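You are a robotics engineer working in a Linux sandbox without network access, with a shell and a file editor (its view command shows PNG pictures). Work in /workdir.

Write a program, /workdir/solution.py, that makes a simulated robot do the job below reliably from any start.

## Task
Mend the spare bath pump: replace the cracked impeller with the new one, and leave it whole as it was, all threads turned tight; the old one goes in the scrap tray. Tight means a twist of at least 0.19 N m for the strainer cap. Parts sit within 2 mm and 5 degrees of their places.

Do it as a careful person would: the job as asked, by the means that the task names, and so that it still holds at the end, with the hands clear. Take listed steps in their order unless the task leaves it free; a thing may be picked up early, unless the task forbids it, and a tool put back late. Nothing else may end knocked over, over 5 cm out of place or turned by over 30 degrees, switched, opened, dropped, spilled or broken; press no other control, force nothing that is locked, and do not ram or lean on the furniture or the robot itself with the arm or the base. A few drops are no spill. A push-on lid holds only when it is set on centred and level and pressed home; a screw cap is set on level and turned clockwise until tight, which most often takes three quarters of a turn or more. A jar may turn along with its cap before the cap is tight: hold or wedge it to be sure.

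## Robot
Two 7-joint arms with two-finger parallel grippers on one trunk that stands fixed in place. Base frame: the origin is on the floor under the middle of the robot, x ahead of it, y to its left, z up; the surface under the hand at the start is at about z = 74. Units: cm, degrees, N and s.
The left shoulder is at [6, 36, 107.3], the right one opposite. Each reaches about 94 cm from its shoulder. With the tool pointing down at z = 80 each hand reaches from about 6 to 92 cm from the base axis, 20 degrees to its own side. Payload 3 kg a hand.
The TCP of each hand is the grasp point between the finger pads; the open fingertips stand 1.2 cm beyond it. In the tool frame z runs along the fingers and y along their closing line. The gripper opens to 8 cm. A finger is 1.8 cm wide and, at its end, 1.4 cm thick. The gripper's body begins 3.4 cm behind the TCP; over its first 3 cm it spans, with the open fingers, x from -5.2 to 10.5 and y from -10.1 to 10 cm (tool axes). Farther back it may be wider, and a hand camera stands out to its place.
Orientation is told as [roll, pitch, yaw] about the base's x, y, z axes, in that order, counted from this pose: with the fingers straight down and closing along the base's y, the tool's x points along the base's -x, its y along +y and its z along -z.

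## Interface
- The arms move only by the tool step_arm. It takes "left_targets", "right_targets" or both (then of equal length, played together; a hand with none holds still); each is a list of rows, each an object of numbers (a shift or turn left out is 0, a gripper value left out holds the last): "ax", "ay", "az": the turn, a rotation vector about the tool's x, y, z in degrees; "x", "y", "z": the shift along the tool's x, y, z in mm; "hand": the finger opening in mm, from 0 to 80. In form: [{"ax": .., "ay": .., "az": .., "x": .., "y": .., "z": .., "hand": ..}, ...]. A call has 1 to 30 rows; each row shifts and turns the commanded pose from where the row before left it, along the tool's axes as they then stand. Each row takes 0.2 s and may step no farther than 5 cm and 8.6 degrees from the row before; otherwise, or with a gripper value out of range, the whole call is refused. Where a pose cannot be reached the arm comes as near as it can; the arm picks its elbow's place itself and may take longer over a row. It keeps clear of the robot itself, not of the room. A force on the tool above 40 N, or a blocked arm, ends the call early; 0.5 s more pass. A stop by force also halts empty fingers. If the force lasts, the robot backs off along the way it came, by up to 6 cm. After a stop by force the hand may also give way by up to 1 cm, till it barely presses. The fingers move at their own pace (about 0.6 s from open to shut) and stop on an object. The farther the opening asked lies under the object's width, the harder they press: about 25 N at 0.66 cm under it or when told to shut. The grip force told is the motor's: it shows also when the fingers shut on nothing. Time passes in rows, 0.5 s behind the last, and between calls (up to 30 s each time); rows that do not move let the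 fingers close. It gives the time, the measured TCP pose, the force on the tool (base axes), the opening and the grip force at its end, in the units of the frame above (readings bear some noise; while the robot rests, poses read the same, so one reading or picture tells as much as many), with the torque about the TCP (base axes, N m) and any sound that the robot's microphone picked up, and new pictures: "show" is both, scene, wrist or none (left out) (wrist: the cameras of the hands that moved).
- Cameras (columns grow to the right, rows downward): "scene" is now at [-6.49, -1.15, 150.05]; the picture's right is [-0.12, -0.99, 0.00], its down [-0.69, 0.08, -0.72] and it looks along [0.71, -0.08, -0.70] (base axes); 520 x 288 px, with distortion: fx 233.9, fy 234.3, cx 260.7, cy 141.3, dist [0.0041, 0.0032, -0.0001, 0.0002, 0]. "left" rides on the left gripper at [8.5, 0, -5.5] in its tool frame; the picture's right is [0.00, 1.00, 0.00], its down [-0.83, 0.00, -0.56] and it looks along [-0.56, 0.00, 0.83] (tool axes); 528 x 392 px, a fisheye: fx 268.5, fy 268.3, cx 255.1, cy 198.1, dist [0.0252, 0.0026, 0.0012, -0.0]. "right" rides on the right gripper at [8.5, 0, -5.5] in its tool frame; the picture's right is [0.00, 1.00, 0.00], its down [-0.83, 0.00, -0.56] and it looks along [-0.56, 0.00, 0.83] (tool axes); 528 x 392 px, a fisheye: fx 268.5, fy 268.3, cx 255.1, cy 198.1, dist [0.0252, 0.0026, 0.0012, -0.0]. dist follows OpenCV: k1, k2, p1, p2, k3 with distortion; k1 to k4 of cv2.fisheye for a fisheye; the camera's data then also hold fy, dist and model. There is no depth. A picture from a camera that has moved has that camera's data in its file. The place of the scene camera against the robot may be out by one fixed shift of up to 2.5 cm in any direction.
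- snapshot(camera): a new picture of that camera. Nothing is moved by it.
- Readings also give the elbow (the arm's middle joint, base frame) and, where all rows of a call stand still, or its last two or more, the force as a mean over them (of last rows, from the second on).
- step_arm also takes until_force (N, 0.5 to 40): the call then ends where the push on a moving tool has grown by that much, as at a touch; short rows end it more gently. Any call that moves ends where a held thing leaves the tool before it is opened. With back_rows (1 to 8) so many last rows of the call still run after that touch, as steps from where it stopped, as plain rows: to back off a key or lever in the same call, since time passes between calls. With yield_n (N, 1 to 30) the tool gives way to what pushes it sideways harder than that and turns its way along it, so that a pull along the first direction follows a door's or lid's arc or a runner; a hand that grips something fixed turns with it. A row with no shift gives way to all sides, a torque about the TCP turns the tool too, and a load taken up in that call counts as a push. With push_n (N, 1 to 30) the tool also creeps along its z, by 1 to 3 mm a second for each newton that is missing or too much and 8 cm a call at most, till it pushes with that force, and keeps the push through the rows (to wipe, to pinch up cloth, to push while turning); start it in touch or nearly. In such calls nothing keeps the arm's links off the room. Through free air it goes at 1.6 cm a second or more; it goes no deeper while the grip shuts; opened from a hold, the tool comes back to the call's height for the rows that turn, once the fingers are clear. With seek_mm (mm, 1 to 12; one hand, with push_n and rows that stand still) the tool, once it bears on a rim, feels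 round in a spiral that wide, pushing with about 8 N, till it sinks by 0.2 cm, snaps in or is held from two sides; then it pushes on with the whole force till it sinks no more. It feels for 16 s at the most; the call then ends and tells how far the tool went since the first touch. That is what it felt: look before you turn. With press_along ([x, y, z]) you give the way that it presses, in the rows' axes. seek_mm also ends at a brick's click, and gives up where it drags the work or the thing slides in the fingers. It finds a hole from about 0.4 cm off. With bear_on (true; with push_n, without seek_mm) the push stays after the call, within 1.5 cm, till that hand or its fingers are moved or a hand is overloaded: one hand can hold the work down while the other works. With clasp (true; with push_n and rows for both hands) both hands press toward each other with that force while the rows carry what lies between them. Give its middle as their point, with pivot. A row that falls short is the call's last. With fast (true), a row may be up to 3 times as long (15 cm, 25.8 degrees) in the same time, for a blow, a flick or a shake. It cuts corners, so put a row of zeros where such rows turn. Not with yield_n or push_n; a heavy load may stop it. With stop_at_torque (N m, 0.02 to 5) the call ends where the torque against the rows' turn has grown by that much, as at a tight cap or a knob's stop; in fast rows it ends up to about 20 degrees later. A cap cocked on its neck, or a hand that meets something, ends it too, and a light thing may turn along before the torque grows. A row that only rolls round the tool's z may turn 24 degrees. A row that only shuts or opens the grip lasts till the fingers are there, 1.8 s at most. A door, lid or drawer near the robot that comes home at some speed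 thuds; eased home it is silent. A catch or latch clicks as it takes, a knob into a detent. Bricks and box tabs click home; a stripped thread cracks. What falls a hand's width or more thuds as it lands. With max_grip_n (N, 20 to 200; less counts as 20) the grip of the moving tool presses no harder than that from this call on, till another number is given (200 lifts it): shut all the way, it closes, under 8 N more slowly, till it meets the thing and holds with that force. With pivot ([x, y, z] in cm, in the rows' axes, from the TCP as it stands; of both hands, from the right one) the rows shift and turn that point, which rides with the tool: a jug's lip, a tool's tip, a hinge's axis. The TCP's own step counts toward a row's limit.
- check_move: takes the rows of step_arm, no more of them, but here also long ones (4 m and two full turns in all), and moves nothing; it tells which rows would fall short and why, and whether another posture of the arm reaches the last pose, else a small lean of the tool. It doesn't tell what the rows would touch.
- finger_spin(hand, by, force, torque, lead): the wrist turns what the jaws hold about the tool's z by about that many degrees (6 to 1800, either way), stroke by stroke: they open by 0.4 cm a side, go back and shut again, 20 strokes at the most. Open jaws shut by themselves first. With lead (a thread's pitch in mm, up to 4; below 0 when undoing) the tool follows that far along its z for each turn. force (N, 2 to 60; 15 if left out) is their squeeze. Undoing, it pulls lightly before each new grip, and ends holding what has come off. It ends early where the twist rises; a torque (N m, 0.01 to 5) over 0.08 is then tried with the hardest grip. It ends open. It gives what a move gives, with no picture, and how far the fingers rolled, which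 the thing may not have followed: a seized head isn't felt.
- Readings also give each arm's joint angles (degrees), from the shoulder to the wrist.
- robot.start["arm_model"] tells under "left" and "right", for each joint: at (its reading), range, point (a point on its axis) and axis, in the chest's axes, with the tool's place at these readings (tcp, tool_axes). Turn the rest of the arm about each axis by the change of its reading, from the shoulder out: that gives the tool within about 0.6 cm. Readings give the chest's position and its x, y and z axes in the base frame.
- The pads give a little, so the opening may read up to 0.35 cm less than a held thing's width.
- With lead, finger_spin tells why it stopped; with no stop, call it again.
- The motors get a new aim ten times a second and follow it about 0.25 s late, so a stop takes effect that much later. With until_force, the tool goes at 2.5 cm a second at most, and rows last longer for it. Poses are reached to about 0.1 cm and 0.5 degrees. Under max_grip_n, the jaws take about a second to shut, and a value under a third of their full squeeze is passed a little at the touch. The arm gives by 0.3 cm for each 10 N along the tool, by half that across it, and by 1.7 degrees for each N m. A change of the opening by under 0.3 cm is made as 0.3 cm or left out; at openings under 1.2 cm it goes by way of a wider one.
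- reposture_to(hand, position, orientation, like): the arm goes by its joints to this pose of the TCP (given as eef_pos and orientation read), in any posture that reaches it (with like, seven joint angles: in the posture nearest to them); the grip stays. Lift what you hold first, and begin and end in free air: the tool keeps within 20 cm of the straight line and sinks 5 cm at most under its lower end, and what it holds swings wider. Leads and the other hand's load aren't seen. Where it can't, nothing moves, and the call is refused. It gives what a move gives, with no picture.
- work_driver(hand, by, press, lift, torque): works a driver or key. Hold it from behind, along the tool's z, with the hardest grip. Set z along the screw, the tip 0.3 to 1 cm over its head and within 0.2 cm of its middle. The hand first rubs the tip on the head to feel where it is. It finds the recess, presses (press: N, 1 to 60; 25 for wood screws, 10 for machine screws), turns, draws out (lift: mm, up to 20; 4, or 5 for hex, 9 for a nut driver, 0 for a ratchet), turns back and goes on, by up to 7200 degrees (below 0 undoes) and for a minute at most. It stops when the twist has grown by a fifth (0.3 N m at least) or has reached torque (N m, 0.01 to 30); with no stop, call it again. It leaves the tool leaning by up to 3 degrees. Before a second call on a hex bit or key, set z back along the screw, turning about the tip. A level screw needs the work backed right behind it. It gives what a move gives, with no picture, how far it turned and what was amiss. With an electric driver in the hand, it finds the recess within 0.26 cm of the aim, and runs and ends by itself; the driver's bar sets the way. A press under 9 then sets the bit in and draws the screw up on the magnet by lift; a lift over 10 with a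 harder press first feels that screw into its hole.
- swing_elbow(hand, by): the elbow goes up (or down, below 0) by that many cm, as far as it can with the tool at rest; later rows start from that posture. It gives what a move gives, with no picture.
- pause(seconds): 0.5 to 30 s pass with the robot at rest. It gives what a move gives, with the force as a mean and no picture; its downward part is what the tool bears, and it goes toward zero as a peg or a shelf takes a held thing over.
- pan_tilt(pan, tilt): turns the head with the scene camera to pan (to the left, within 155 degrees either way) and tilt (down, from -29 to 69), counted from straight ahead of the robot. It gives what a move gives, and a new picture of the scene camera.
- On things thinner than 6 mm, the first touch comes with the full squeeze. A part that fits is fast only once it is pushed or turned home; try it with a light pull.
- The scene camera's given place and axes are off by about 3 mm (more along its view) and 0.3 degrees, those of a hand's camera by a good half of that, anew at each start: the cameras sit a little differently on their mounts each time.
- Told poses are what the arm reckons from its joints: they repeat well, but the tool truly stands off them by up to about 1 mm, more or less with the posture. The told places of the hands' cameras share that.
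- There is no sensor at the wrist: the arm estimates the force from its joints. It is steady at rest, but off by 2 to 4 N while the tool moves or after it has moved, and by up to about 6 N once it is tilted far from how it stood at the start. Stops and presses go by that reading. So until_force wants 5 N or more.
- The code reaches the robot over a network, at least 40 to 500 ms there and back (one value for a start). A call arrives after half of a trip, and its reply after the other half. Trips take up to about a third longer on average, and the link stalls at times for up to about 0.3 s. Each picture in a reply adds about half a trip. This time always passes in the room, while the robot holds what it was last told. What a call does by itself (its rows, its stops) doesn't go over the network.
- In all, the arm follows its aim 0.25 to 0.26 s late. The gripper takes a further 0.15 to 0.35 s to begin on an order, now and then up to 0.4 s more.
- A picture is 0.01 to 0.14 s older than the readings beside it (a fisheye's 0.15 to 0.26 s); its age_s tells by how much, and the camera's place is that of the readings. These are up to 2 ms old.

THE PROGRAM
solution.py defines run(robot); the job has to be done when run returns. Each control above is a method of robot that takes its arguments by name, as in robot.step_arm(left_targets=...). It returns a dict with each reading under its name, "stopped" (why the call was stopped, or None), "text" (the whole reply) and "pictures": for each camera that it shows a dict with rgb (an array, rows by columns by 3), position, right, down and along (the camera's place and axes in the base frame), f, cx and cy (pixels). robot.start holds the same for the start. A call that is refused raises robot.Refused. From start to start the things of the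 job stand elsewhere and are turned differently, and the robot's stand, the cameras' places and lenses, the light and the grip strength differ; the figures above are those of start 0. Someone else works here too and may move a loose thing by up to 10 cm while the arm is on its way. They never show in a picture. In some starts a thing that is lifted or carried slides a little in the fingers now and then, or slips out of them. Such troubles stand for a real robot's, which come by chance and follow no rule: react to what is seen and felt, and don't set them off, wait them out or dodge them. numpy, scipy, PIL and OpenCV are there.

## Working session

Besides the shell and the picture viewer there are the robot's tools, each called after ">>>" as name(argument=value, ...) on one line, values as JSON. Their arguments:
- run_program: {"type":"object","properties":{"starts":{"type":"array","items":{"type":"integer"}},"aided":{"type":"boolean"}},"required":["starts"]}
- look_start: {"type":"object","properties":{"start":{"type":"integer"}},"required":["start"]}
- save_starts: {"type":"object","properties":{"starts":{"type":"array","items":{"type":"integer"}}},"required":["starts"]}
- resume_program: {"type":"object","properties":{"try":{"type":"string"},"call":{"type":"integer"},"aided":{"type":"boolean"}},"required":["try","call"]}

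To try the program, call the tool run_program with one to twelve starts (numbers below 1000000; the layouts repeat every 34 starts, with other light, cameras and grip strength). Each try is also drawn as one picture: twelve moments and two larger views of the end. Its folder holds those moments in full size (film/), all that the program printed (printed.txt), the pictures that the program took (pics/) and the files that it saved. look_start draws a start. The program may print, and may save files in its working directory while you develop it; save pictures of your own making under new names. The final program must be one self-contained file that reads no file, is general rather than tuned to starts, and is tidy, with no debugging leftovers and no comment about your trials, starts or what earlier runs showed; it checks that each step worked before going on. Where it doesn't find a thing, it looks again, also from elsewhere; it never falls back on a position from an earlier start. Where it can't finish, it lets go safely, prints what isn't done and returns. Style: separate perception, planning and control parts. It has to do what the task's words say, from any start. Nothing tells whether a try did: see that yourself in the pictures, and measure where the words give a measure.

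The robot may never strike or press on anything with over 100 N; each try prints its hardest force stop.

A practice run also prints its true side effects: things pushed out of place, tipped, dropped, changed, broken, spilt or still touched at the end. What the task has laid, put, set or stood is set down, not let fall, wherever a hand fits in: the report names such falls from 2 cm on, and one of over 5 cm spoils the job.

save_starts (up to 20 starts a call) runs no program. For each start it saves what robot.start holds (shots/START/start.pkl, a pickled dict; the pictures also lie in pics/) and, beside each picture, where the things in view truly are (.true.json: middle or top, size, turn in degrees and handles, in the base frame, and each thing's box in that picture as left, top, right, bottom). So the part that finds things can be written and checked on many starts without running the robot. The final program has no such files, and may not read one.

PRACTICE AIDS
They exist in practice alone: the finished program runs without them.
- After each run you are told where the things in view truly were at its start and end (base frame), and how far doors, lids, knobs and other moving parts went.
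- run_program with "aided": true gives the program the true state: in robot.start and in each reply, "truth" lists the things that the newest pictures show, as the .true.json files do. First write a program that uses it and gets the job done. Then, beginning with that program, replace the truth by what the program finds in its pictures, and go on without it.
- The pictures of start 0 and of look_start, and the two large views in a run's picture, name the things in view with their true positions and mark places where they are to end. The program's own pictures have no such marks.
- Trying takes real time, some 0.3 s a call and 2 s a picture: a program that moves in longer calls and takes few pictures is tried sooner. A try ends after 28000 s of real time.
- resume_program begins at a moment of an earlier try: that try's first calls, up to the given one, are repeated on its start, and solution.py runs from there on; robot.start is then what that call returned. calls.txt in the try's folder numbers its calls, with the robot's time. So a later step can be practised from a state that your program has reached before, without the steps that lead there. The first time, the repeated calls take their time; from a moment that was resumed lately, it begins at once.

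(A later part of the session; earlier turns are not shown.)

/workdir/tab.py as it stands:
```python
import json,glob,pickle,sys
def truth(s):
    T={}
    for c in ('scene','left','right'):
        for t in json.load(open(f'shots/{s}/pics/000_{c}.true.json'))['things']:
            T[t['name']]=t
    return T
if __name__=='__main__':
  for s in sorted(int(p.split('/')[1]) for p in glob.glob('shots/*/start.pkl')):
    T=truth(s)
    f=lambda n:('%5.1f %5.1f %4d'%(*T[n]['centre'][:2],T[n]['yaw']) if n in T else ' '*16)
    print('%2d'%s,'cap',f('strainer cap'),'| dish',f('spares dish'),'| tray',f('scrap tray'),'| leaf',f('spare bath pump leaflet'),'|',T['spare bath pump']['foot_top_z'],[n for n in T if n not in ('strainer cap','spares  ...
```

```bash
cd /workdir; cat src/d_ctl.py; cat src/z_dev.py; cat mk.sh
```

```text
# ======================================================================================================
# Control
# ======================================================================================================

STRAIGHT_DOWN = np.diag([-1.0, 1.0, -1.0])
GOOD_FIT = 0.25


class Slipped(Trouble):
    """A part has left the fingers."""


class Link:
    """The robot and its latest readings."""

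    def __init__(self, robot):
        self.robot, self.reading = robot, dict(robot.start)

    def call(self, control, **arguments):
        try:
            reply = getattr(self.robot, control)(**arguments)
        except self.robot.Refused as refusal:
            raise Trouble(f"{control} was refused: {refusal}") from refusal
        self.reading.update(reply)
        return reply


class Hand:
    """One arm with its gripper and camera. It keeps track of the commanded pose, from which rows count."""

    def __init__(self, link, name):
        self.link, self.name = link, name
        self.arm = Kinematics(name, link.robot.start)
        self.opening, self.load = 8.0, None
        self.misplacement, self.calibrated = np.zeros(2), False
        self.pose = np.zeros(5)
        self.adopt_readings()

    def read(self, what):
        return np.array(self.link.reading[f"{self.name}_{what}"], float)

    def adopt_readings(self):
        self.axes = Rotation.from_euler("xyz", self.read("orientation"), degrees=True).as_matrix() @ STRAIGHT_DOWN
        expected = self.pose[3]
        azimuth = expected + wrap(bearing(self.axes[:, 1]) - 90.0 - expected)
        lean = math.degrees(math.atan2(self.axes[2, 0], -self.axes[2, 2]))
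        self.pose = np.array([*self.read("eef_pos"), azimuth, lean])

    def solids(self):
        return self.arm.solids(self.pose, self.read("joint angles"))

    def step(self, rows, **options):
        return self.link.call("step_arm", **{f"{self.name}_targets": rows}, **options)["stopped"]

    def go(self, goal, stride=4.5, turn=8.0, **options):
        """Move in a straight line; returns why the move was stopped, if it was."""
        change = goal - self.pose
        count = max(1, math.ceil(max(length(change[:3]) / stride, length(change[3:]) / turn)))
        poses = self.pose + np.linspace(0, 1, count + 1)[1:, None] * change
        for batch in np.array_split(poses, math.ceil(count / 30)):
            rows, position, axes = [], self.pose[:3], self.axes
            for pose in batch:
                shift = 10.0 * (pose[:3] - position) @ axes
                twist = Rotation.from_matrix(axes.T @ tool_axes(pose)).as_rotvec(degrees=True)
                rows.append(dict(zip(("x", "y", "z", "ax", "ay", "az"), map(float, [*shift, *twist]))))
                position, axes = pose[:3], tool_axes(pose)
            stopped = self.step(rows, **options)
            if stopped:
                self.pose = batch[len(batch) // 2]
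                self.adopt_readings()
                return stopped
            self.pose, self.axes = batch[-1], axes
        return None

    def move(self, goal, **options):
        """Move through free air, and check that the hand got there with what it carries."""
        options.setdefault("stride", 2.5 if self.load else 4.5)
        stopped = self.go(goal, **options)
        self.check_load()
        if stopped or length(self.read("eef_pos") - goal[:3]) > 1.0:
            raise Trouble(f"the {self.name} arm did not get where it was sent: {stopped}")

    def feel(self, goal, force):
        """Move until something pushes back; returns by how much the hand stayed short of the goal."""
        way = goal[:3] - self.pose[:3]
        self.go(goal, stride=0.5, until_force=force)
        return float((goal[:3] - self.read("eef_pos")) @ way / max(length(way), 1e-6))

    def settle(self, swing=4.0):
        """Set the commanded pose anew, and bring the posture up to `swing` degrees nearer to the planned one."""
        joints = self.read("joint angles")
        change = self.arm.postures(self.pose[None])[0][0] - joints
        axes = tool_axes(self.pose)
        try:
            self.link.call("reposture_to", hand=self.name, position=self.pose[:3].tolist(),
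                           orientation=Rotation.from_matrix(axes @ STRAIGHT_DOWN).as_euler("xyz", degrees=True).tolist(),
                           like=(joints + change * min(1.0, swing / max(np.abs(change).max(), 1e-6))).tolist())
            self.axes = axes
        except Trouble:
            goal = self.pose
            self.adopt_readings()
            self.go(goal)
        self.check_load()

    def open(self, opening):
        self.load = None
        if abs(self.read("gripper_width") - opening) > 0.2:
            self.step([{"hand": 10.0 * opening}])
        self.opening = opening

    def grip(self, part):
        """Shut the jaws; returns whether they hold something as wide as the part."""
        self.step([{"hand": 0.0}])
        self.opening = float(self.read("gripper_width"))
        return self.holds(part)

    def holds(self, part):
        return abs(self.read("gripper_width") - part.width) < 0.45

    def check_load(self):
        if self.load and self.read("gripper_width") < 0.5 * self.load.width:
            part, self.load = self.load, None
            raise Slipped(f"the {part.name} slipped from the fingers")

    def twist(self):
        return float(self.read("ft_torque")[2])

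    def look(self):
        return View(self.link.call("snapshot", camera=self.name)["pictures"][self.name], self.misplacement)


class Job:
    def __init__(self, robot):
        self.link = Link(robot)
        self.hands = {name: Hand(self.link, name) for name in SIDE}
        self.arms = {name: hand.arm for name, hand in self.hands.items()}
        self.layout = Layout()
        self.station = self.holder = self.worker = None
        self.home = None          # the pump's place and the direction of its barb as they were found
        self.seated = {}          # the height at which the holder's camera saw each part in the pump

    # ---- getting about ----

    def obstacles(self, hand, without=None):
        layout = self.layout
        solids = furniture(layout) + self.hands[OTHER[hand.name]].solids()
        solids += [part_solid(part, *where) for part, where in layout.parts.items() if part is not without]
        if layout.pump is not None and without is not PUMP:
            solids += [part_solid(PUMP, layout.pump)] if layout.barb is None else pump_solids(layout.pump, layout.barb)
        return solids

    def travel(self, hand, goal):
        route = plan_route(hand.arm, hand.pose, goal, hand.opening, self.obstacles(hand, hand.load), hand.load)
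        for waypoint in route:
            if np.abs(waypoint - hand.pose).max() > 0.01:
                if hand.pose[2] > TRAVEL - 7.0 and waypoint[2] < hand.pose[2] - 5.0:
                    hand.settle(30.0)
                hand.move(waypoint)
        hand.settle()

    def rest(self, hand):
        if np.abs(hand.pose - rest_pose(hand.name)).max() > 0.5:
            self.travel(hand, rest_pose(hand.name))

    def take_turn(self, hand):
        """Get the other hand out of the way, unless it holds the pump."""
        other = self.hands[OTHER[hand.name]]
        if other is not self.holder:
            self.rest(other)

    # ---- looking ----

    def survey(self):
        """Look over the whole table from well above everything on it."""
        for hand in self.hands.values():
            hand.move(at_height(hand.pose, max(hand.pose[2], TRAVEL)))
        for hand in self.hands.values():
            hand.move(rest_pose(hand.name))
        views = []
        for outlooks in (((63, 33, 109, 20), (63, 11, 109, 20), (70, 20, 110, 0)),
                         ((52, 25, 110, 20), (55, 3, 112, 10), (66, 38, 110, 0), (68, 5, 110, 0))):
            for hand in self.hands.values():
                for x, y, z, lean in outlooks:
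                    hand.move(np.array([x, y * hand.arm.side, z, 0.0, lean]))
                    views.append(hand.look())
                hand.move(rest_pose(hand.name))
                hand.settle(30.0)
            layout = read_layout(views)
            if layout.pump is not None and layout.tray and layout.dish and layout.leaflet and layout.parts:
                break
        if layout.pump is None or not layout.tray or not layout.parts:
            raise Trouble("the pump, the new impeller or the scrap tray is nowhere to be seen")
        self.layout = layout

    def look_down_on(self, place, height, hands):
        """A view from straight above a place, by the first of the hands that gets there with ease."""
        options = []
        for hand in hands:
            pose, merit = plan_overhead(hand.arm, place, height, self.obstacles(hand), hand.pose[3])
            if pose is not None:
                options.append((min(merit, 2.0) - 0.01 * length(pose[:3] - hand.pose[:3]), hand, pose))
        if not options:
            raise Trouble("no camera gets above the place to look at")
        _, hand, pose = max(options, key=lambda option: option[0])
        self.take_turn(hand)
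        self.travel(hand, pose)
        return hand.look()

    def find_pump(self, hands=None):
        """Measure the place of the closed pump and the direction of its barb."""
        layout = self.layout
        for attempt in range(5):
            view = self.look_down_on(layout.pump, 104.0 + 2.0 * attempt, hands or self.hands.values())
            place, fit = find_round(view, SHAPES[PUMP], TABLE, layout.pump, 12.0)
            if fit < GOOD_FIT:
                continue
            moved, layout.pump = length(place - view.eye[:2]), place
            barb, plainness = find_barb([view], place)
            if moved < 2.5 and plainness > 0.06:
                layout.barb = barb
                return
        raise Trouble("the pump is not to be made out")

    def calibrate(self, hand):
        """Find how the camera sits on the hand, by looking at the pump's cap from both ends of a stroke."""
        for _ in range(3):
            views, places = [], []
            for turn in (STROKE / 2, 0.0, -STROKE / 2):
                self.travel(hand, raised(self.pump_pose(CAP, turn)))
                views.append(hand.look())
                place, fit = find_round(views[-1], SHAPES[PUMP], TABLE, self.layout.pump, 1.5)
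                if fit < GOOD_FIT:
                    return
                places.append(place)
            correction, misfit = camera_misplacement(views, places, TABLE + PUMP.height)
            if misfit < 0.06 and length(correction) < 0.7:
                hand.misplacement, hand.calibrated = hand.misplacement + correction, True
                return

    def search(self, hand, part):
        """Look for a loose part around its last place, from ever higher up."""
        last = self.layout.parts[part][0]
        for shift, height in (((0, 0), 98.0), ((0, 0), 110.0), ((0, 14), 110.0), ((0, -14), 110.0), ((10, 0), 110.0)):
            try:
                view = self.look_down_on(last + shift, height, [hand])
            except Trouble:
                continue
            place, fit = find_round(view, SHAPES[part], TABLE + 0.2, view.eye[:2], 0.6 * (height - TABLE))
            if fit > 0.8 * GOOD_FIT:
                self.layout.parts[part] = (place, self.layout.floor_at(place))
                return
        raise Trouble(f"the {part.name} is not to be found standing on the table")

    # ---- handling loose parts ----

    def reach(self, hand, part, place, floor):
        return plan_reach(hand.arm, part, place, floor, self.obstacles(hand, part), hand.pose[3])

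    def take(self, hand, part):
        """Pick up a part from the table or a dish, looking for it right up to the grasp."""
        self.take_turn(hand)
        for _ in range(8):
            place, floor = self.layout.parts[part]
            pose, _ = self.reach(hand, part, place, floor)
            if pose is None:
                raise Trouble(f"the {part.name} is out of the {hand.name} hand's reach")
            hand.open(part.opening)
            self.travel(hand, raised(pose))
            view = hand.look()
            place, fit = find_round(view, SHAPES[part], floor, pose[:2], 1.5)
            if fit < GOOD_FIT:
                place, fit = find_round(view, SHAPES[part], floor, pose[:2], 11.0)
            if fit < GOOD_FIT:
                self.search(hand, part)
                continue
            self.layout.parts[part] = (place, self.layout.floor_at(place))
            if length(place - pose[:2]) < 1.2 and self.grasp(hand, part, joined(place, *pose[2:])):
                del self.layout.parts[part]
                self.lift(hand, part)
                return
        raise Trouble(f"the {part.name} could not be picked up")

    def grasp(self, hand, part, pose):
        """Go down on a part and shut the jaws on it. If that fails the hand goes back up, open."""
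        hand.move(raised(pose))
        if hand.feel(pose, 8.0) < 0.25:
            place, fit = find_round(hand.look(), SHAPES[part], pose[2] - part.grasp, pose[:2], 1.5)
            if fit > 0.4 * GOOD_FIT and length(place - pose[:2]) < 0.7 and hand.grip(part):
                return True
        hand.open(part.opening)
        hand.move(raised(hand.pose))
        return False

    def lift(self, hand, part, by=HOVER):
        hand.load = part
        hand.move(raised(hand.pose, by), stride=1.0)

    def lower(self, hand, pose):
        """Lower what the hand carries until the surface under it takes it over."""
        for force in (5.0, 8.0):
            if hand.feel(raised(pose, -0.2), force) < 0.6:
                break
        hand.check_load()

    def stand(self, hand, part, pose):
        """Set the carried part down, and draw the hand back."""
        self.travel(hand, raised(pose))
        self.lower(hand, pose)
        hand.open(part.opening)
        self.layout.parts[part] = (pose[:2], self.layout.floor_at(pose[:2]))
        hand.move(raised(pose))

    def spot_for(self, hand, part):
        """The planned spot of a part, or a new one if that is no longer free."""
        solids = self.obstacles(hand, part)
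        pose = self.station.spots.get(part) if hand.name == self.station.worker else None
        if pose is None or hand.arm.merit(pose[None], part.opening, solids)[0] < 0.5 or \
                floor_gap(pose[None, :2], solids)[0] < part.radius + 1.5:
            pose, _ = plan_spot(hand.arm, part, hand.pose[:2], hand.pose[3], solids)
        if pose is None:
            raise Trouble(f"there is no free spot for the {part.name}")
        return pose

    def recover(self, hand, part):
        """After a slip: get the hand clear, and find where the part came to lie."""
        self.layout.parts[part] = (hand.pose[:2], TABLE)
        hand.open(part.opening)
        hand.move(raised(hand.pose, 2.0))
        self.search(hand, part)

    def bring(self, part, goal):
        """Bring a loose part to a place with both arms free. Where no arm reaches both, it changes hands on the table."""
< truncated lines 335-354 >
...          if pose is None:
                    raise Trouble(f"there is no way to pass the {part.name} on")
                self.stand(hand, part, pose)
            except Slipped as slip:
                print(slip)
                self.recover(hand, part)
        raise Trouble(f"the {part.name} could not be brought to its place")

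    # ---- the pump as a whole ----

    def pump_pose(self, part, turn=0.0, place=None):
        return joined(self.layout.pump if place is None else place, part.seat + part.grasp,
                      self.station.work_azimuth + turn, WORK_LEAN)

    def shift_pump(self, hand, pose, goal, turn):
        """Carry the pump by its cap, just over the table. Returns False if it did not stand where it was expected."""
        self.take_turn(hand)
        hand.open(PUMP.opening)
        self.travel(hand, raised(pose))
        place, fit = find_round(hand.look(), SHAPES[PUMP], TABLE, pose[:2], 1.5)
        if fit < GOOD_FIT or length(place - pose[:2]) > 1.0 or not self.grasp(hand, PUMP, joined(place, *pose[2:])):
            return False
        self.home = self.home or (place, self.layout.barb)
        arrival = joined(goal, pose[2], pose[3] + turn, pose[4])
        try:
            self.lift(hand, PUMP, 0.7)
            hand.move(raised(arrival, 0.7), stride=1.0, turn=5.0)
            self.lower(hand, arrival)
        except Slipped as slip:
            print(slip)
        hand.open(PUMP.opening)
        self.layout.pump, self.layout.barb = hand.pose[:2], self.layout.barb + hand.pose[3] - pose[3]
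        hand.move(raised(hand.pose))
        return True

    def prepare(self):
        """Stand the pump where it can be held, have the new impeller within the worker's reach, and hold the pump."""
        for _ in range(8):
            self.find_pump()
            if not (self.station and self.station.suits(self.layout.pump, self.layout.barb)):
                self.station, transfer = plan_station(self.arms, self.layout)
                if transfer:
                    name, pose, turn = transfer
                    self.shift_pump(self.hands[name], pose, self.station.place, turn)
                    continue
            self.worker = self.hands[self.station.worker]
            if NEW in self.station.spots:
                self.bring(NEW, self.station.spots[NEW][:2])
            if self.hold_pump(self.hands[self.station.holder]):
                return
        raise Trouble("the pump could not be taken hold of")

    def pump_in_place(self):
        """Whether the worker's camera shows the pump still where the station wants it."""
        place, fit = find_round(self.worker.look(), SHAPES[PUMP], TABLE, self.layout.pump, 1.5)
        if fit < GOOD_FIT or length(place - self.layout.pump) > 0.8:
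            return False
        self.layout.pump = place
        return True

    def hold_pump(self, holder):
        worker = self.worker
        self.take_turn(worker)
        worker.open(CAP.opening)
        if not worker.calibrated:
            self.calibrate(worker)
        self.travel(worker, raised(self.pump_pose(CAP), 11.0))
        if not self.pump_in_place():
            return False
        holder.open(8.0)
        self.travel(holder, raised(backed_off(self.station.hold_pose(self.layout.pump)), 14.0))
        for back in (4.0, 0.0):
            if not self.pump_in_place() or holder.feel(backed_off(self.station.hold_pose(self.layout.pump), back), 8.0) > 0.4:
                break
            if back:
                holder.settle()
        else:
            if holder.grip(PUMP):
                self.holder = holder
                return True
        self.withdraw(holder)
        return False

    def withdraw(self, holder):
        holder.open(8.0)
        self.holder = None
        away = max(0.0, 4.3 - length(holder.pose[:2] - self.layout.pump))
        holder.move(backed_off(holder.pose, away), stride=1.0)
        holder.move(at_height(holder.pose, HOLD_HEIGHT + 14.0))

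    def return_pump(self):
        for _ in range(5):
            self.find_pump()
            place, turn = self.home[0], wrap(self.home[1] - self.layout.barb)
            if length(place - self.layout.pump) < 1.5 and abs(turn) < 10.0:
                return
            solids = furniture(self.layout) + [part_solid(part, *where) for part, where in self.layout.parts.items()]
            grasp = plan_transfer(self.arms.values(), self.layout.pump, place, turn, solids)
            if grasp is None:
                break
            self.shift_pump(self.hands[grasp[0]], grasp[1], place, turn)
        raise Trouble("the pump could not be put back")

    # ---- taking the pump apart and building it up ----

    def sight(self, shape, foot):
        """From above the pump: where a part in it stands."""
        self.travel(self.worker, raised(self.pump_pose(CAP)))
        place, fit = find_round(self.worker.look(), shape, foot, self.layout.pump, 1.0)
        return place if fit > GOOD_FIT else None

    def gauge(self, part):
        return find_height(self.holder.look(), SHAPES[part], part.seat, self.layout.pump)

    def cap_is_free(self):
        """Pull lightly on the cap: one that is off its thread comes up with the hand."""
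        worker = self.worker
        pose, before = worker.pose, worker.read("eef_pos")[2]
        worker.go(raised(pose, 0.6), stride=0.2)
        free = worker.read("eef_pos")[2] - before > 0.47
        worker.go(pose, stride=0.2)
        return free

    def regrip(self, turn, height):
        worker = self.worker
        worker.open(CAP.opening)
        worker.move(at_height(self.pump_pose(CAP, turn), height))
        if not worker.grip(CAP):
            raise Trouble("the fingers did not close on the cap")

    def unscrew(self):
        worker = self.worker
        worker.open(CAP.opening)
        place = self.sight(SHAPES[PUMP], TABLE)
        if place is None:
            raise Trouble("the cap is not where the holder should have it")
        self.layout.pump = place
        self.seated[CAP] = self.gauge(CAP)
        start = self.pump_pose(CAP, -STROKE / 2)
        self.travel(worker, raised(start))
        if not self.grasp(worker, CAP, start):
            raise Trouble("the cap could not be grasped")
        for stroke in range(1, 31):
            rise = min(stroke * PITCH * STROKE / 360.0, THREAD_LENGTH)
            worker.go(raised(self.pump_pose(CAP, STROKE / 2), rise), turn=6.0)
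            if rise > THREAD_LENGTH - 0.12 and self.cap_is_free():
                return
            self.regrip(-STROKE / 2, start[2] + rise)
        raise Trouble("the cap does not come off")

    def take_out(self, part):
        worker = self.worker
        if part is not CAP:
            worker.open(part.opening)
            for _ in range(3):
                place = self.sight(NECK, TABLE) if part is OLD else self.sight(SHAPES[part], part.seat)
                if place is not None:
                    self.seated[part] = self.gauge(part)
                    if self.grasp(worker, part, self.pump_pose(part, place=place)):
                        break
            else:
                raise Trouble(f"the {part.name} could not be taken out")
            if part is OLD:
                self.layout.pump = place
        try:
            self.lift(worker, part)
            pose = None
            if part is OLD and OLD not in self.station.spots:
                pose, _ = self.reach(worker, part, self.layout.tray[0], DISH_FLOOR)
            self.stand(worker, part, self.spot_for(worker, part) if pose is None else pose)
        except Slipped as slip:
            print(slip)
            self.recover(worker, part)

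    def insert(self, part):
        """Lower the carried part into its seat, trying a little to each side if it catches."""
        worker = self.worker
        seat = raised(self.pump_pose(part, STROKE / 2), THREAD_LENGTH) if part is CAP else self.pump_pose(part)
        self.travel(worker, raised(seat, HOVER - THREAD_LENGTH * (part is CAP)))
        place, fit = find_round(worker.look(), SHAPES[part], worker.pose[2] - part.grasp, worker.pose[:2], 1.0)
        offset = place - worker.pose[:2]
        for nudge in [np.zeros(2), *circle((0, 0), 0.15, 4), *circle((0, 0), 0.3, 6)]:
            goal = joined(seat[:2] + nudge, *seat[2:])
            worker.move(at_height(goal, worker.pose[2]))
            short = worker.feel(raised(goal, -0.15), 12.0) - 0.15
            worker.check_load()
            if short < (0.18 if part is CAP else 0.3):
                return True
            worker.move(raised(worker.pose, 0.8), stride=0.5)
        worker.move(at_height(worker.pose, seat[2] + HOVER))
        return False

    def put_in(self, part):
        worker = self.worker
        for _ in range(4):
            try:
                self.take(worker, part)
                if not self.insert(part):
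                    self.stand(worker, part, self.spot_for(worker, part))
                    continue
            except Slipped as slip:
                print(slip)
                self.recover(worker, part)
                continue
            if part is CAP:
                worker.load = None
                return
            worker.open(part.opening)
            worker.move(raised(worker.pose))
            self.sight(SHAPES[part], part.seat)
            self.gauge(part)
            return
        raise Trouble(f"the {part.name} does not go into its seat")

    def tighten(self):
        """Turn the cap home. The twist is read at the holder, which stands still."""
        worker, holder = self.worker, self.holder
        slack = holder.twist()
        for stroke in range(1, 31):
            rise = max(THREAD_LENGTH - stroke * PITCH * STROKE / 360.0, 0.0)
            end = raised(self.pump_pose(CAP, -STROKE / 2), rise - 0.15 * (stroke <= 3))
            stopped = worker.go(end, turn=3.0 if rise < 0.25 else 6.0, stop_at_torque=0.25)
            if stopped or slack - holder.twist() > 0.2:
                for _ in range(12):
                    if slack - holder.twist() > TIGHT:
                        print(f"the cap is tight at {slack - holder.twist():.2f} N m")
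                        worker.open(CAP.opening)
                        worker.move(raised(worker.pose))
                        self.gauge(CAP)
                        return
                    if worker.pose[3] < end[3] - 3.0:
                        break
                    worker.go(worker.pose - [0, 0, 0, 1.0, 0])
            self.regrip(STROKE / 2, CAP.seat + CAP.grasp + rise)
            slack = holder.twist()
        raise Trouble("the cap does not get tight")

    def run(self):
        self.survey()
        self.prepare()
        self.unscrew()
        for part in (CAP, FILTER, COVER, OLD):
            self.take_out(part)
        for part in (NEW, COVER, FILTER, CAP):
            self.put_in(part)
        self.tighten()
        self.travel(self.worker, raised(self.pump_pose(CAP), 11.0))
        self.withdraw(self.holder)
        self.bring(OLD, self.layout.tray[0])
        if self.home:
            self.return_pump()
        for hand in self.hands.values():
            self.rest(hand)


def run(robot):
    Job(robot).run()


# ---- development wrapper ----
import pickle as _pk, sys as _sys, time as _time, traceback as _tb
_NAMES={PUMP:'strainer cap',CAP:'strainer cap',FILTER:'pump filter',COVER:'pump cover',OLD:'cracked impeller',NEW:'new impeller'}
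np.set_printoptions(suppress=True,precision=2,linewidth=200)
_LOG=[]; _S={'n':0,'t':0,'calls':0,'truth':{}}
def _who():
    f=_sys._getframe(2); out=[]; part=''
    while f:
        if isinstance(f.f_locals.get('self'),Job) and f.f_code.co_name not in('run','wrapped'):
            out.append(f.f_code.co_name)
            if not part and isinstance(f.f_locals.get('part'),Part): part=f.f_locals['part'].name
        f=f.f_back
    return '/'.join(out[::-1])+':'+part.replace(' ','_')
def _log(*a): _LOG.append('%6.1f c%d '%(_S['t'],_S['calls'])+' '.join(str(x) for x in a))
class _Proxy:
    def __init__(s,r): s._r=r; s.start=r.start; s.Refused=r.Refused
    def __getattr__(s,name):
        def call(**kw):
            try: r=getattr(s._r,name)(**kw)
            except s._r.Refused as e: _log('REFUSED',name,_who(),e); raise
            _S['t']=r.get('time',_S['t']); _S['calls']+=1
            if name=='snapshot':
                p=r['pictures'][kw['camera']]; _S['n']+=1; p['n']=_S['n']; p['who']=_who(); p['truth']=r.get('truth'); p['cam']=kw['camera']
                p['hand']={h:(x.pose.copy(),x.misplacement.copy(),x.load and x.load.name) for h,x in _S['job'].hands.items()}
                _pk.dump({k:v for k,v in p.items()},open('v%03d.pkl'%_S['n'],'wb'))
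            else:
                h=kw.get('hand') or ('left' if 'left_targets' in kw else 'right'); o=OTHER[h]
                skip=('time','eef_pos','orientation','force:','ft_torque','gripper_width','joint angles','elbow','chest','head pan','joints allow')
                ex=[l for l in r['text'].split('\n') if not any(k in l[:28] for k in skip)]
                rows=kw.get(h+'_targets') or []
                _log(name[:4],h[0],_who(),len(rows),{k:v for k,v in kw.items() if k in('until_force','stop_at_torque')} or '',rows[0].get('hand','') if rows else '',r[h+'_eef_pos'],'F',r[h+'_force'],'Tz',r[h+'_ft_torque'][2],r[o+'_ft_torque'][2],'w',r[h+'_gripper_width'],r[h+'_grip_force'],'j4',r[h+'_joint angles'][3],('STOP '+r['stopped']) if r['stopped'] else '',' | '.join(ex))
            return r
        return call
_find_round=find_round
def find_round(view,shape,foot,around,reach):
    p,fit=_find_round(view,shape,foot,around,reach)
    if _sys._getframe(1).f_code.co_name not in('find_height','<listcomp>'):
        parts=[k for k,v in SHAPES.items() if v is shape]; n=_NAMES[parts[0]] if parts else 'neck'
        t=[t for t in view.picture.get('truth') or [] if t['name']==n]
        _log('SEE v%03d'%view.picture['n'],_who(),n.replace(' ','_'),'foot %.2f'%foot,p,'fit %.2f'%fit,'off',p-around,*(('err',p-t[0]['centre'][:2],t[0]['foot_top_z'],'tilt',t[0]['tilt']) if t else ()))
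    return p,fit
def _trace(name):
    f=globals()[name]
    def g(*a,**k):
        r=f(*a,**k); _log('CALC',name,str(r).replace('\n',' ').replace('array','')[:700]); return r
    globals()[name]=g
for _n in('find_height','camera_misplacement','find_barb','plan_station'): _trace(_n)
def run(robot):
    t0=_time.time(); job=_S['job']=Job(_Proxy(robot))
    try: job.run(); print('done')
    except Exception as e:
        _log(_tb.format_exc()); print('FAILED',type(e).__name__,str(e)[:200])
    print('t=%.0f real=%.0f calls=%d pics=%d'%(_S['t'],_time.time()-t0,_S['calls'],_S['n']))
    open('log.txt','w').write('\n'.join(_LOG)+'\n')
#!/bin/bash
cd /workdir
if [ "$1" = final ]; then cat src/[a-d]_*.py > solution.py; else cat src/[a-d]_*.py src/z_dev.py > solution.py; fi
python3 -c "import solution" && wc -l solution.py
```

```bash
cd /workdir; sed -n 330,360p src/d_ctl.py; ./mk.sh
```

```text
        hand.move(raised(hand.pose, 2.0))
        self.search(hand, part)

    def bring(self, part, goal):
        """Bring a loose part to a place with both arms free. Where no arm reaches both, it changes hands on the table."""
        for _ in range(6):
            place, floor = self.layout.parts[part]
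            if length(place - goal) < 2.0:
                return
            resting = {name: furniture(self.layout) + pump_solids(self.layout.pump, self.layout.barb) for name in SIDE}
            here = {name: plan_reach(arm, part, place, floor, resting[name])[1] for name, arm in self.arms.items()}
            there = {name: plan_reach(arm, part, goal, self.layout.floor_at(goal), resting[name])[1]
                     for name, arm in self.arms.items()}
            name = max(SIDE, key=lambda n: min(here[n], there[n]))
            direct = min(here[name], there[name]) > 0.8
            hand = self.hands[name if direct else max(SIDE, key=here.get)]
            try:
                self.take(hand, part)
                if direct:
                    pose, _ = self.reach(hand, part, goal, self.layout.floor_at(goal))
                else:
                    other = OTHER[hand.name]
                    pose, _ = plan_spot(hand.arm, part, np.array([self.layout.pump[0] - 5.0, 0.0]), hand.pose[3],
                                        self.obstacles(hand), partner=(self.arms[other], resting[other]))
                if pose is None:
                    raise Trouble(f"there is no way to pass the {part.name} on")
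                self.stand(hand, part, pose)
            except Slipped as slip:
                print(slip)
                self.recover(hand, part)
        raise Trouble(f"the {part.name} could not be brought to its place")
1467 solution.py
```

>>> run_program(starts=[7,0,22], aided=true)

```text
start 7: the program ran to its end; ended at 64 s after 46 calls; force stops 0; side effects: none; picture: runs/017_start7/film.png
truly, at the start (base frame, cm): spare bath pump middle [49.9, -9.3, 78.1], turned -122.0 degrees; new impeller middle [72.5, -20.0, 75.9], turned -85.0 degrees; pump cover middle [49.0, -8.8, 82.9], turned -122.0 degrees; pump filter middle [49.0, -8.8, 83.8], turned -122.0 degrees; strainer cap middle [49.0, -8.8, 83.3], turned -122.0 degrees; pump scrap top [65.5, 23.9, 74.4], turned -63.0 degrees; scrap tray middle [65.5, 23.9, 74.8], turned -63.0 degrees; spare bath pump leaflet middle [95.1, 6.0, 87.3], turned -97.0 degrees; spares dish middle [72.5, -20.0, 74.8], turned -85.0 degrees
truly, at the end (base frame, cm): spare bath pump middle [49.5, -9.7, 78.1], turned -145.0 degrees; new impeller middle [72.5, -20.0, 75.9], turned -85.0 degrees; pump cover middle [49.0, -8.8, 82.9], turned -145.0 degrees; pump filter middle [49.0, -8.7, 83.8], turned -145.0 degrees; strainer cap middle [48.9, -8.9, 83.3], turned -145.0 degrees; pump scrap top [65.5, 23.9, 74.4], turned -63.0 degrees; spares dish middle [72.5, -20.0, 74.8], turned -85.0 degrees; scrap tray middle [65.5, 23.9, 74.8], turned -63.0 degrees
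FAILED Trouble the left arm finds no free way
t=64 real=84 calls=46 pics=10

start 0: the program ran to its end; ended at 24 s after 20 calls; force stops 0; side effects: none; picture: runs/017_start0/film.png
truly, at the start (base frame, cm): spare bath pump middle [65.2, -7.9, 78.1], turned 65.0 degrees; new impeller middle [71.1, 15.0, 75.9], turned 93.0 degrees; pump filter middle [66.1, -8.4, 83.8], turned 65.0 degrees; strainer cap middle [66.1, -8.4, 83.3], turned 65.0 degrees; pump scrap top [64.4, -40.1, 74.4], turned 85.0 degrees; spare bath pump leaflet middle [41.8, -11.5, 87.3], turned 77.0 degrees; blue shorts middle [43.1, -54.6, 77.4], its own corners (two of the hem, then the upper outer ends) [[47.7, -55.6, 74.1], [46.8, -42.7, 74.1], [36.4, -42.8, 74.5], [33.8, -57.6, 74.2]], the middle of its top edge [41.1, -47.0, 74.1], 18% lying open; scrap tray middle [64.4, -40.1, 74.8], turned 85.0 degrees; yellow t-shirt middle [42.2, 26.6, 77.2], its own corners (two of the hem, then the upper outer ends) [[50.1, 27.0, 74.1], [42.9, 26.2, 74.1], [37.3, 36.4, 74.1], [47.7, 18.9, 74.1]], the middle of its top edge [33.8, 28.8, 74.5], 20% lying open; spares dish middle [71.1, 15.0, 74.8], turned 93.0 degrees
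truly, at the end (base frame, cm): spare bath pump middle [65.2, -7.9, 78.1], turned 65.0 degrees; new impeller middle [71.1, 15.0, 75.9], turned 93.0 degrees; pump cover middle [66.1, -8.4, 82.9], turned 65.0 degrees; pump filter middle [66.1, -8.4, 83.8], turned 65.0 degrees; strainer cap middle [66.1, -8.4, 83.3], turned 65.0 degrees; pump scrap top [64.4, -40.1, 74.4], turned 85.0 degrees; yellow t-shirt middle [42.2, 26.6, 77.2], its own corners (two of the hem, then the upper outer ends) [[50.1, 27.0, 74.1], [42.9, 26.2, 74.1], [37.3, 36.4, 74.1], [47.7, 18.9, 74.1]], the middle of its top edge [33.8, 28.8, 74.5], 20% lying open; blue shorts middle [43.1, -54.6, 77.4], its own corners (two of the hem, then the upper outer ends) [[47.7, -55.6, 74.1], [46.8, -42.7, 74.1], [36.4, -42.8, 74.5], [33.8, -57.6, 74.2]], the middle of its top edge [41.1, -47.0, 74.1], 18% lying open; scrap tray middle [64.4, -40.1, 74.8], turned 85.0 degrees; spare bath pump leaflet middle [41.8, -11.5, 87.3], turned 77.0 degrees
FAILED Trouble the right arm finds no free way
t=24 real=28 calls=20 pics=6

start 22: the program ran to its end; ended at 61 s after 42 calls; force stops 0; side effects: none; picture: runs/017_start22/film.png
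truly, at the start (base frame, cm): spare bath pump middle [76.9, -11.7, 78.1], turned 51.0 degrees; new impeller middle [81.2, 15.2, 75.9], turned 95.0 degrees; pump filter middle [77.7, -12.4, 83.8], turned 51.0 degrees; strainer cap middle [77.7, -12.4, 83.3], turned 51.0 degrees; pump scrap top [80.2, -28.2, 74.4], turned 120.0 degrees; blue shorts middle [53.1, -49.6, 77.4], its own corners (two of the hem, then the upper outer ends) [[57.7, -50.6, 74.1], [56.8, -37.7, 74.1], [46.4, -37.8, 74.5], [43.8, -52.6, 74.2]], the middle of its top edge [51.1, -42.0, 74.1], 18% lying open; yellow t-shirt middle [52.2, 31.6, 77.2], its own corners (two of the hem, then the upper outer ends) [[60.1, 32.0, 74.1], [52.9, 31.2, 74.1], [47.3, 41.4, 74.1], [57.7, 23.9, 74.1]], the middle of its top edge [43.8, 33.8, 74.5], 20% lying open; spare bath pump leaflet middle [51.3, -7.2, 87.3], turned 91.0 degrees; spares dish middle [81.2, 15.2, 74.8], turned 95.0 degrees
truly, at the end (base frame, cm): spare bath pump middle [71.4, -5.6, 78.1], turned 166.0 degrees; new impeller middle [81.2, 15.2, 75.9], turned 95.0 degrees; pump filter middle [71.7, -4.6, 83.8], turned 165.0 degrees; strainer cap middle [71.6, -4.5, 83.3], turned 166.0 degrees; pump scrap top [80.2, -28.2, 74.4], turned 120.0 degrees; spare bath pump leaflet middle [51.3, -7.2, 87.3], turned 91.0 degrees; spares dish middle [81.2, 15.2, 74.8], turned 95.0 degrees; yellow t-shirt middle [52.2, 31.6, 77.2], its own corners (two of the hem, then the upper outer ends) [[60.1, 32.0, 74.1], [52.9, 31.2, 74.1], [47.3, 41.4, 74.1], [57.7, 23.9, 74.1]], the middle of its top edge [43.8, 33.8, 74.5], 20% lying open; scrap tray middle [80.2, -28.2, 74.8], turned 120.0 degrees
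FAILED Trouble the right arm finds no free way
t=60 real=87 calls=42 pics=10
```

```bash
cd /workdir; for s in 7 0 22; do echo == $s; cut -c1-260 runs/017_start$s/log.txt | grep -v "^ *File\|^    " | tail -n 32; done
```

```text
== 7
  27.8 c21 step r prepare/find_pump/look_down_on/travel: 8   [53.48, -8.51, 112.06] F [-1.8, 0.8, -2.2] Tz 0.14 -0.07 w 8.0 0.0 j4 85.7  
  29.4 c22 repo r prepare/find_pump/look_down_on/travel: 0   [53.47, -8.45, 111.96] F [-1.3, 0.4, -1.9] Tz 0.21 -0.06 w 8.0 0.0 j4 85.7  
  30.8 c23 step r prepare/find_pump/look_down_on/travel: 4   [53.43, -8.38, 94.91] F [-2.0, 0.4, -1.2] Tz 0.11 -0.06 w 8.0 0.0 j4 100.4  
  31.7 c24 repo r prepare/find_pump/look_down_on/travel: 0   [53.45, -8.39, 94.86] F [-2.2, 0.1, -1.3] Tz 0.14 -0.05 w 8.0 0.1 j4 100.6  
  31.7 c25 SEE v007 prepare/find_pump: strainer_cap foot 74.00 [49.07 -8.85] fit 0.49 off [-0.13 -0.45] err [ 0.07 -0.05] [81.0, 85.6] tilt 0
  31.7 c25 CALC find_barb (328.0, 0.19886916289664083)
  31.7 c25 CALC plan_station (Station(holder='left', place=([49.07, -8.85]), hold_azimuth=np.float64(110.0), work_azimuth=np.float64(-70.0), spots={Part(name='cracked impeller', radius=1.7, height=3.0, seat=80.6, grasp=3.25, width=1.1, opening=3.5): ([ 43.07, 
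  38.8 c26 step r prepare/shift_pump/take_turn/rest/travel: 4   [53.49, -8.41, 111.97] F [-1.5, -0.1, -2.4] Tz 0.13 -0.06 w 8.0 0.0 j4 85.8  
  41.0 c27 step r prepare/shift_pump/take_turn/rest/travel: 8   [52.01, -39.98, 112.04] F [-0.8, 1.7, -0.5] Tz 0.16 -0.05 w 8.0 0.1 j4 129.6  
  41.9 c28 repo r prepare/shift_pump/take_turn/rest/travel: 0   [52.01, -39.99, 112.03] F [-0.4, 0.3, -0.1] Tz 0.07 -0.07 w 8.0 0.0 j4 129.6  
  44.9 c29 step l prepare/shift_pump/travel: 11   [49.06, -8.88, 111.94] F [2.0, -0.9, 3.0] Tz -0.15 0.13 w 8.0 0.0 j4 96.2  
  46.0 c30 repo l prepare/shift_pump/travel: 0   [49.06, -8.86, 112.0] F [2.2, -1.6, 3.6] Tz -0.2 0.11 w 8.0 0.1 j4 96.5  
  47.6 c31 step l prepare/shift_pump/travel: 5   [49.06, -8.88, 89.84] F [0.5, -2.6, 1.9] Tz -0.07 0.05 w 8.0 0.0 j4 110.9  
  48.5 c32 repo l prepare/shift_pump/travel: 0   [49.08, -8.83, 89.8] F [1.3, -2.7, 2.0] Tz -0.13 0.14 w 8.0 0.1 j4 111.0  
  48.5 c33 SEE v008 prepare/shift_pump: strainer_cap foot 74.00 [49.14 -8.71] fit 0.38 off [0.07 0.15] err [0.14 0.09] [81.0, 85.6] tilt 0
  49.6 c34 step l prepare/shift_pump/grasp:pump 1   [49.17, -8.72, 89.83] F [1.0, -2.7, 0.9] Tz -0.13 0.14 w 8.0 0.1 j4 111.1  
  52.5 c35 step l prepare/shift_pump/grasp:pump 11 {'until_force': 8.0}  [49.12, -8.68, 84.32] F [0.1, 0.2, 0.8] Tz 0.03 0.14 w 8.0 0.1 j4 111.2  
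  52.5 c36 SEE v009 prepare/shift_pump/grasp:pump strainer_cap foot 74.00 [49.1  -8.74] fit 0.28 off [-0.04 -0.03] err [0.1  0.06] [81.0, 85.6] tilt 0
  54.4 c37 step l prepare/shift_pump/grasp:pump 1  0.0 [49.13, -8.7, 84.33] F [0.4, 0.0, 0.7] Tz 0.03 0.15 w 5.67 36.0 j4 111.2  
  55.2 c38 step l prepare/shift_pump/lift:pump 1   [49.07, -8.65, 84.83] F [0.6, -0.7, -4.1] Tz -0.23 0.14 w 5.67 35.8 j4 111.4  
  56.9 c39 step l prepare/shift_pump: 5   [49.13, -8.87, 85.03] F [1.6, -0.8, -3.3] Tz 0.01 0.2 w 5.67 36.9 j4 110.9  
  58.1 c40 step l prepare/shift_pump/lower: 2 {'until_force': 5.0}  [49.04, -8.84, 84.34] F [1.5, -1.8, -3.2] Tz 0.04 0.2 w 5.67 36.1 j4 110.9 STOP stopped in row 2 (left hand): the force on the tool changed by as much as was asked; the commanded pose now lies
  59.4 c41 step l prepare/shift_pump: 1  80.0 [49.05, -8.85, 84.35] F [1.6, -1.8, -0.7] Tz 0.05 0.2 w 7.98 0.0 j4 110.9  
  60.4 c42 step l prepare/shift_pump: 2   [49.06, -8.8, 89.84] F [0.8, -1.8, 0.3] Tz -0.16 0.25 w 7.98 0.0 j4 111.1  
  61.5 c43 step l prepare/find_pump/look_down_on/travel: 2   [49.1, -8.83, 94.84] F [0.8, -2.0, 0.4] Tz -0.24 0.27 w 7.98 0.1 j4 109.7  
  63.3 c44 step l prepare/find_pump/look_down_on/travel: 5   [53.22, -9.98, 94.82] F [1.2, -1.5, 0.1] Tz -0.21 0.18 w 7.98 0.0 j4 62.3  
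  64.2 c45 repo l prepare/find_pump/look_down_on/travel: 0   [53.23, -9.91, 94.81] F [0.2, -1.5, 0.2] Tz -0.26 0.11 w 7.98 0.0 j4 62.4  
  64.2 c46 SEE v010 prepare/find_pump: strainer_cap foot 74.00 [48.98 -8.88] fit 0.47 off [-0.06 -0.04] err [0.08 0.02] [81.0, 85.6] tilt 0
  64.2 c46 CALC find_barb (304.0, 0.24060510435296228)
  64.2 c46 Traceback (most recent call last):
<run_path>.Trouble: the left arm finds no free way

== 0
   0.9 c1 step l survey: 1   [55.77, 16.9, 112.0] F [0.5, -0.7, -0.3] Tz -0.03 0.01 w 8.0 0.1 j4 116.4  
   2.0 c2 step r survey: 2   [47.85, -33.18, 112.02] F [2.6, -0.1, 0.6] Tz 0.06 -0.15 w 8.0 0.1 j4 136.6  
   4.0 c3 step l survey: 6   [51.95, 40.02, 111.99] F [-0.5, -1.2, 1.7] Tz -0.12 0.09 w 8.0 0.1 j4 129.6  
   5.2 c4 step r survey: 2   [51.99, -40.07, 112.0] F [0.4, 0.7, 1.5] Tz -0.08 -0.07 w 8.0 0.1 j4 129.5  
   6.8 c5 step l survey: 3   [62.99, 32.98, 108.96] F [-2.2, -1.8, 0.2] Tz -0.24 0.21 w 8.0 0.0 j4 91.3  
   8.9 c7 step l survey: 5   [62.99, 11.01, 108.98] F [-0.9, -1.2, -0.1] Tz -0.1 0.1 w 8.0 0.1 j4 77.4  
  10.6 c9 step l survey: 3   [69.96, 19.96, 109.98] F [-0.2, -1.5, 0.3] Tz -0.18 0.17 w 8.0 0.2 j4 88.7  
  13.7 c11 step l survey: 6   [52.07, 39.88, 111.92] F [0.4, -0.9, 0.4] Tz -0.09 0.07 w 8.0 0.1 j4 129.5  
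  15.7 c12 repo l survey: 0   [52.01, 39.93, 112.03] F [0.8, -1.0, -0.2] Tz -0.06 0.11 w 8.0 0.1 j4 129.5  
  17.1 c13 step r survey: 3   [62.91, -32.99, 109.0] F [0.7, -1.9, 0.5] Tz 0.04 -0.24 w 8.0 0.1 j4 91.7  
  19.1 c15 step r survey: 5   [62.96, -11.04, 108.98] F [0.1, -0.1, 0.4] Tz 0.1 -0.07 w 8.0 0.1 j4 78.0  
  20.9 c17 step r survey: 3   [69.96, -19.89, 110.06] F [0.3, 1.5, 0.8] Tz 0.03 -0.11 w 8.0 0.0 j4 88.6  
  23.3 c19 step r survey: 6   [51.97, -40.03, 111.95] F [1.3, 1.2, 1.4] Tz 0.01 -0.1 w 8.0 0.0 j4 129.7  
  24.3 c20 repo r survey: 0   [51.97, -39.95, 111.92] F [1.0, 1.1, 2.0] Tz -0.03 -0.07 w 8.0 0.0 j4 129.7  
  24.3 c20 Traceback (most recent call last):
<run_path>.Trouble: the right arm finds no free way

== 22
  20.1 c15 step r survey: 5   [63.01, -11.1, 109.01] F [-0.3, 2.4, 0.5] Tz 0.08 0.11 w 8.0 0.0 j4 77.8  
  21.7 c17 step r survey: 3   [69.98, -20.19, 110.09] F [1.0, 1.4, 0.2] Tz 0.02 0.02 w 8.0 0.1 j4 88.7  
  24.5 c19 step r survey: 6   [52.05, -39.89, 111.95] F [-0.8, -0.4, 0.4] Tz -0.05 0.05 w 8.0 0.1 j4 129.5  
  25.4 c20 repo r survey: 0   [52.05, -39.92, 111.95] F [0.0, -0.5, 0.2] Tz -0.01 0.08 w 8.0 0.0 j4 129.5  
  30.6 c21 step r prepare/find_pump/look_down_on/travel: 11   [78.79, -16.63, 112.02] F [0.2, 0.2, 0.0] Tz 0.02 0.1 w 8.0 0.0 j4 43.4  
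  31.5 c22 repo r prepare/find_pump/look_down_on/travel: 0   [78.77, -16.63, 111.97] F [0.1, 0.5, 0.1] Tz 0.03 0.1 w 8.0 0.1 j4 43.4  
  33.0 c23 step r prepare/find_pump/look_down_on/travel: 4   [78.73, -16.6, 94.84] F [0.4, -0.7, 1.1] Tz 0.15 0.04 w 8.0 0.0 j4 65.6  
  33.9 c24 repo r prepare/find_pump/look_down_on/travel: 0   [78.72, -16.6, 94.86] F [0.7, 0.0, 1.6] Tz 0.06 0.05 w 8.0 0.2 j4 65.6  
  33.9 c25 SEE v007 prepare/find_pump: strainer_cap foot 74.00 [ 77.62 -12.45] fit 0.44 off [ 0.02 -0.05] err [-0.08 -0.05] [81.0, 85.6] tilt 0
  33.9 c25 CALC find_barb (140.0, 0.21310793002800965)
  33.9 c25 CALC plan_station (Station(holder='left', place=([71.62, -4.45]), hold_azimuth=np.float64(90.0), work_azimuth=np.float64(-75.0), spots={Part(name='new impeller', radius=1.7, height=3.0, seat=80.6, grasp=3.25, width=1.1, opening=3.5): ([ 77.62, -10.4
  38.6 c26 step r prepare/shift_pump/travel: 5   [77.62, -12.51, 94.91] F [0.6, -1.1, 1.1] Tz 0.11 0.03 w 8.0 0.0 j4 69.3  
  39.7 c27 step r prepare/shift_pump/travel: 2   [77.63, -12.46, 89.79] F [0.2, -0.8, 0.7] Tz 0.2 0.05 w 8.0 0.0 j4 71.2  
  40.6 c28 repo r prepare/shift_pump/travel: 0   [77.62, -12.48, 89.82] F [-0.2, -1.2, -0.2] Tz -0.08 0.04 w 8.0 0.1 j4 71.2  
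  40.6 c29 SEE v008 prepare/shift_pump: strainer_cap foot 74.00 [ 77.62 -12.5 ] fit 0.36 off [ 0.   -0.05] err [-0.08 -0.1 ] [81.0, 85.6] tilt 0
  41.6 c30 step r prepare/shift_pump/grasp:pump 1   [77.62, -12.47, 89.81] F [-0.2, -1.1, -0.2] Tz -0.08 0.04 w 8.0 0.0 j4 71.2  
  44.4 c31 step r prepare/shift_pump/grasp:pump 11 {'until_force': 8.0}  [77.64, -12.52, 84.35] F [-1.7, 0.9, 0.9] Tz 0.11 0.05 w 8.0 0.0 j4 71.4  
  44.4 c32 SEE v009 prepare/shift_pump/grasp:pump strainer_cap foot 74.00 [ 77.6  -12.47] fit 0.30 off [-0.02  0.03] err [-0.1  -0.07] [81.0, 85.6] tilt 0
  46.3 c33 step r prepare/shift_pump/grasp:pump 1  0.0 [77.64, -12.51, 84.35] F [-0.9, 1.5, 0.8] Tz 0.05 0.04 w 5.67 38.7 j4 71.3  
  47.2 c34 step r prepare/shift_pump/lift:pump 1   [77.65, -12.55, 84.86] F [0.0, 1.7, -2.9] Tz -0.01 0.03 w 5.67 38.0 j4 71.3  
  52.4 c35 step r prepare/shift_pump: 23   [71.64, -4.45, 85.0] F [1.5, -1.0, -2.4] Tz -0.05 0.01 w 5.67 38.2 j4 81.2  
  53.7 c36 step r prepare/shift_pump/lower: 2 {'until_force': 5.0}  [71.67, -4.45, 84.35] F [1.2, 0.5, -1.4] Tz 0.05 0.01 w 5.67 38.1 j4 81.0 STOP stopped in row 2 (right hand): the force on the tool changed by as much as was asked; the commanded pose now lies
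  54.9 c37 step r prepare/shift_pump: 1  80.0 [71.69, -4.45, 84.36] F [1.0, 0.4, 1.4] Tz 0.07 0.01 w 7.97 0.0 j4 81.0  
  56.0 c38 step r prepare/shift_pump: 2   [71.66, -4.49, 89.87] F [0.0, 1.0, 0.2] Tz 0.05 -0.06 w 7.97 0.1 j4 80.7  
  57.1 c39 step r prepare/find_pump/look_down_on/travel: 2   [71.67, -4.54, 94.82] F [0.4, 1.2, -0.3] Tz 0.09 0.0 w 7.97 0.2 j4 79.3  
  59.5 c40 step r prepare/find_pump/look_down_on/travel: 8   [70.58, -0.32, 94.83] F [0.2, 1.4, -0.1] Tz 0.06 0.05 w 7.97 0.1 j4 58.3  
  60.4 c41 repo r prepare/find_pump/look_down_on/travel: 0   [70.57, -0.34, 94.79] F [0.3, 1.2, -0.3] Tz 0.06 0.05 w 7.97 0.0 j4 58.3  
  60.4 c42 SEE v010 prepare/find_pump: strainer_cap foot 74.00 [71.83 -4.63] fit 0.48 off [ 0.16 -0.18] err [ 0.23 -0.13] [81.0, 85.6] tilt 0
  60.4 c42 CALC find_barb (256.0, 0.2140721935015418)
  60.4 c42 Traceback (most recent call last):
<run_path>.Trouble: the right arm finds no free way
```

```bash
cd /workdir; cat dev.py; cat pl1.py; for s in 7 0 22; do grep -A30 Traceback runs/017_start$s/log.txt | grep "in \w*$" | awk '{print $NF}' | tr '\n' ' '; echo; done; cat layouts.py | head -50
```

```text
import pickle,time,sys,glob
for f in sorted(glob.glob('/workdir/src/[a-d]_*.py')): exec(compile(open(f).read(),f,'exec'))
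np.set_printoptions(suppress=True,precision=2,linewidth=220)
load=lambda f:pickle.load(open(f,'rb'))
from dev import *
from layouts import layout
np.set_printoptions(suppress=True,precision=1,linewidth=200)
def true_layout(s):
    T=layout(s); L=Layout()
    c=lambda n:np.array(T[n]['centre'][:2])
    L.pump=c('strainer cap'); L.barb=T['spare bath pump']['yaw']+90
    L.dish=(c('spares dish'),T['spares dish']['yaw']); L.tray=(c('scrap tray'),T['scrap tray']['yaw'])
    n='spare bath pump leaflet'
    if n in T: f=T[n]['yaw']-90; L.leaflet=(c(n)+9.65*heading(f),f)
    else: L.leaflet=(np.array([L.dish[0][0]+12,0.]),180.)
    for n,r in (('blue shorts',15),('yellow t-shirt',12)):
        if n in T: L.heaps.append(circle(c(n),r,10))
    L.parts={NEW:(c('spares dish'),DISH_FLOOR)}
    return L
def arms(s):
    st=pickle.load(open(f'shots/{s}/start.pkl','rb')); return {h:Kinematics(h,st) for h in SIDE}
if __name__=='__main__':
  for s in map(int,sys.argv[1:]):
    L=true_layout(s); K=arms(s); t0=time.time()
    try: st,tf=plan_station(K,L)
    except Trouble as e: print(s,e); continue
    out='%2d %s>%s H%s A%4d W%4d tf %s %.0fs'%(s,L.pump,st.place,st.holder[0],st.hold_azimuth,st.work_azimuth,tf and (tf[0][0],tf[1][3:].tolist(),int(tf[2])),time.time()-t0)
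    for p,pose in st.spots.items(): out+=' %s(%d,%d,%d)'%(p.name[:3],*(pose[:2]-st.place),pose[3])
    W,H=K[st.worker],K[st.holder]; S=furniture(L); hp=st.hold_pose(st.place)
    out+=' m%.1f H%.1f W%.1f'%(plan_spots(K,L,st)[1],H.merit(np.stack([hp,backed_off(hp)]),8,S).min(),W.merit(joined(st.place,84.3,st.work_azimuth+np.array([-30,30]),32),8,S).min())
    t0=time.time(); r=plan_route(H,rest_pose(H.name),raised(backed_off(hp),14),8,S+pump_solids(st.place,st.hold_azimuth+180)); out+=' r%d %.1fs'%(len(r),time.time()-t0)
    print(out,flush=True)
run run prepare hold_pump take_turn rest travel plan_route 
run run prepare find_pump look_down_on travel plan_route 
run run prepare bring take take_turn rest travel plan_route 
import pickle,glob,numpy as np
from tab import truth
def layout(s):
    T=truth(s)
    for d in glob.glob('runs/016_start*'):
        if int(d.split('start')[1])%34==s:
            for i in range(4):
                for t in pickle.load(open(d+f'/sv{i}.pkl','rb'))['truth']: T.setdefault(t['name'],t)
    return T
if __name__=='__main__':
  for s in (7,16,26,27,33,10,21,22,0,19):
    T=layout(s)
    print(s,{n:(t.get('centre'),t.get('yaw')) for n,t in T.items() if n in('scrap tray','spare bath pump leaflet','blue shorts','yellow t-shirt')})
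  print([s for s in range(34) if 'blue shorts' not in layout(s) or 'yellow t-shirt' not in layout(s)])
```

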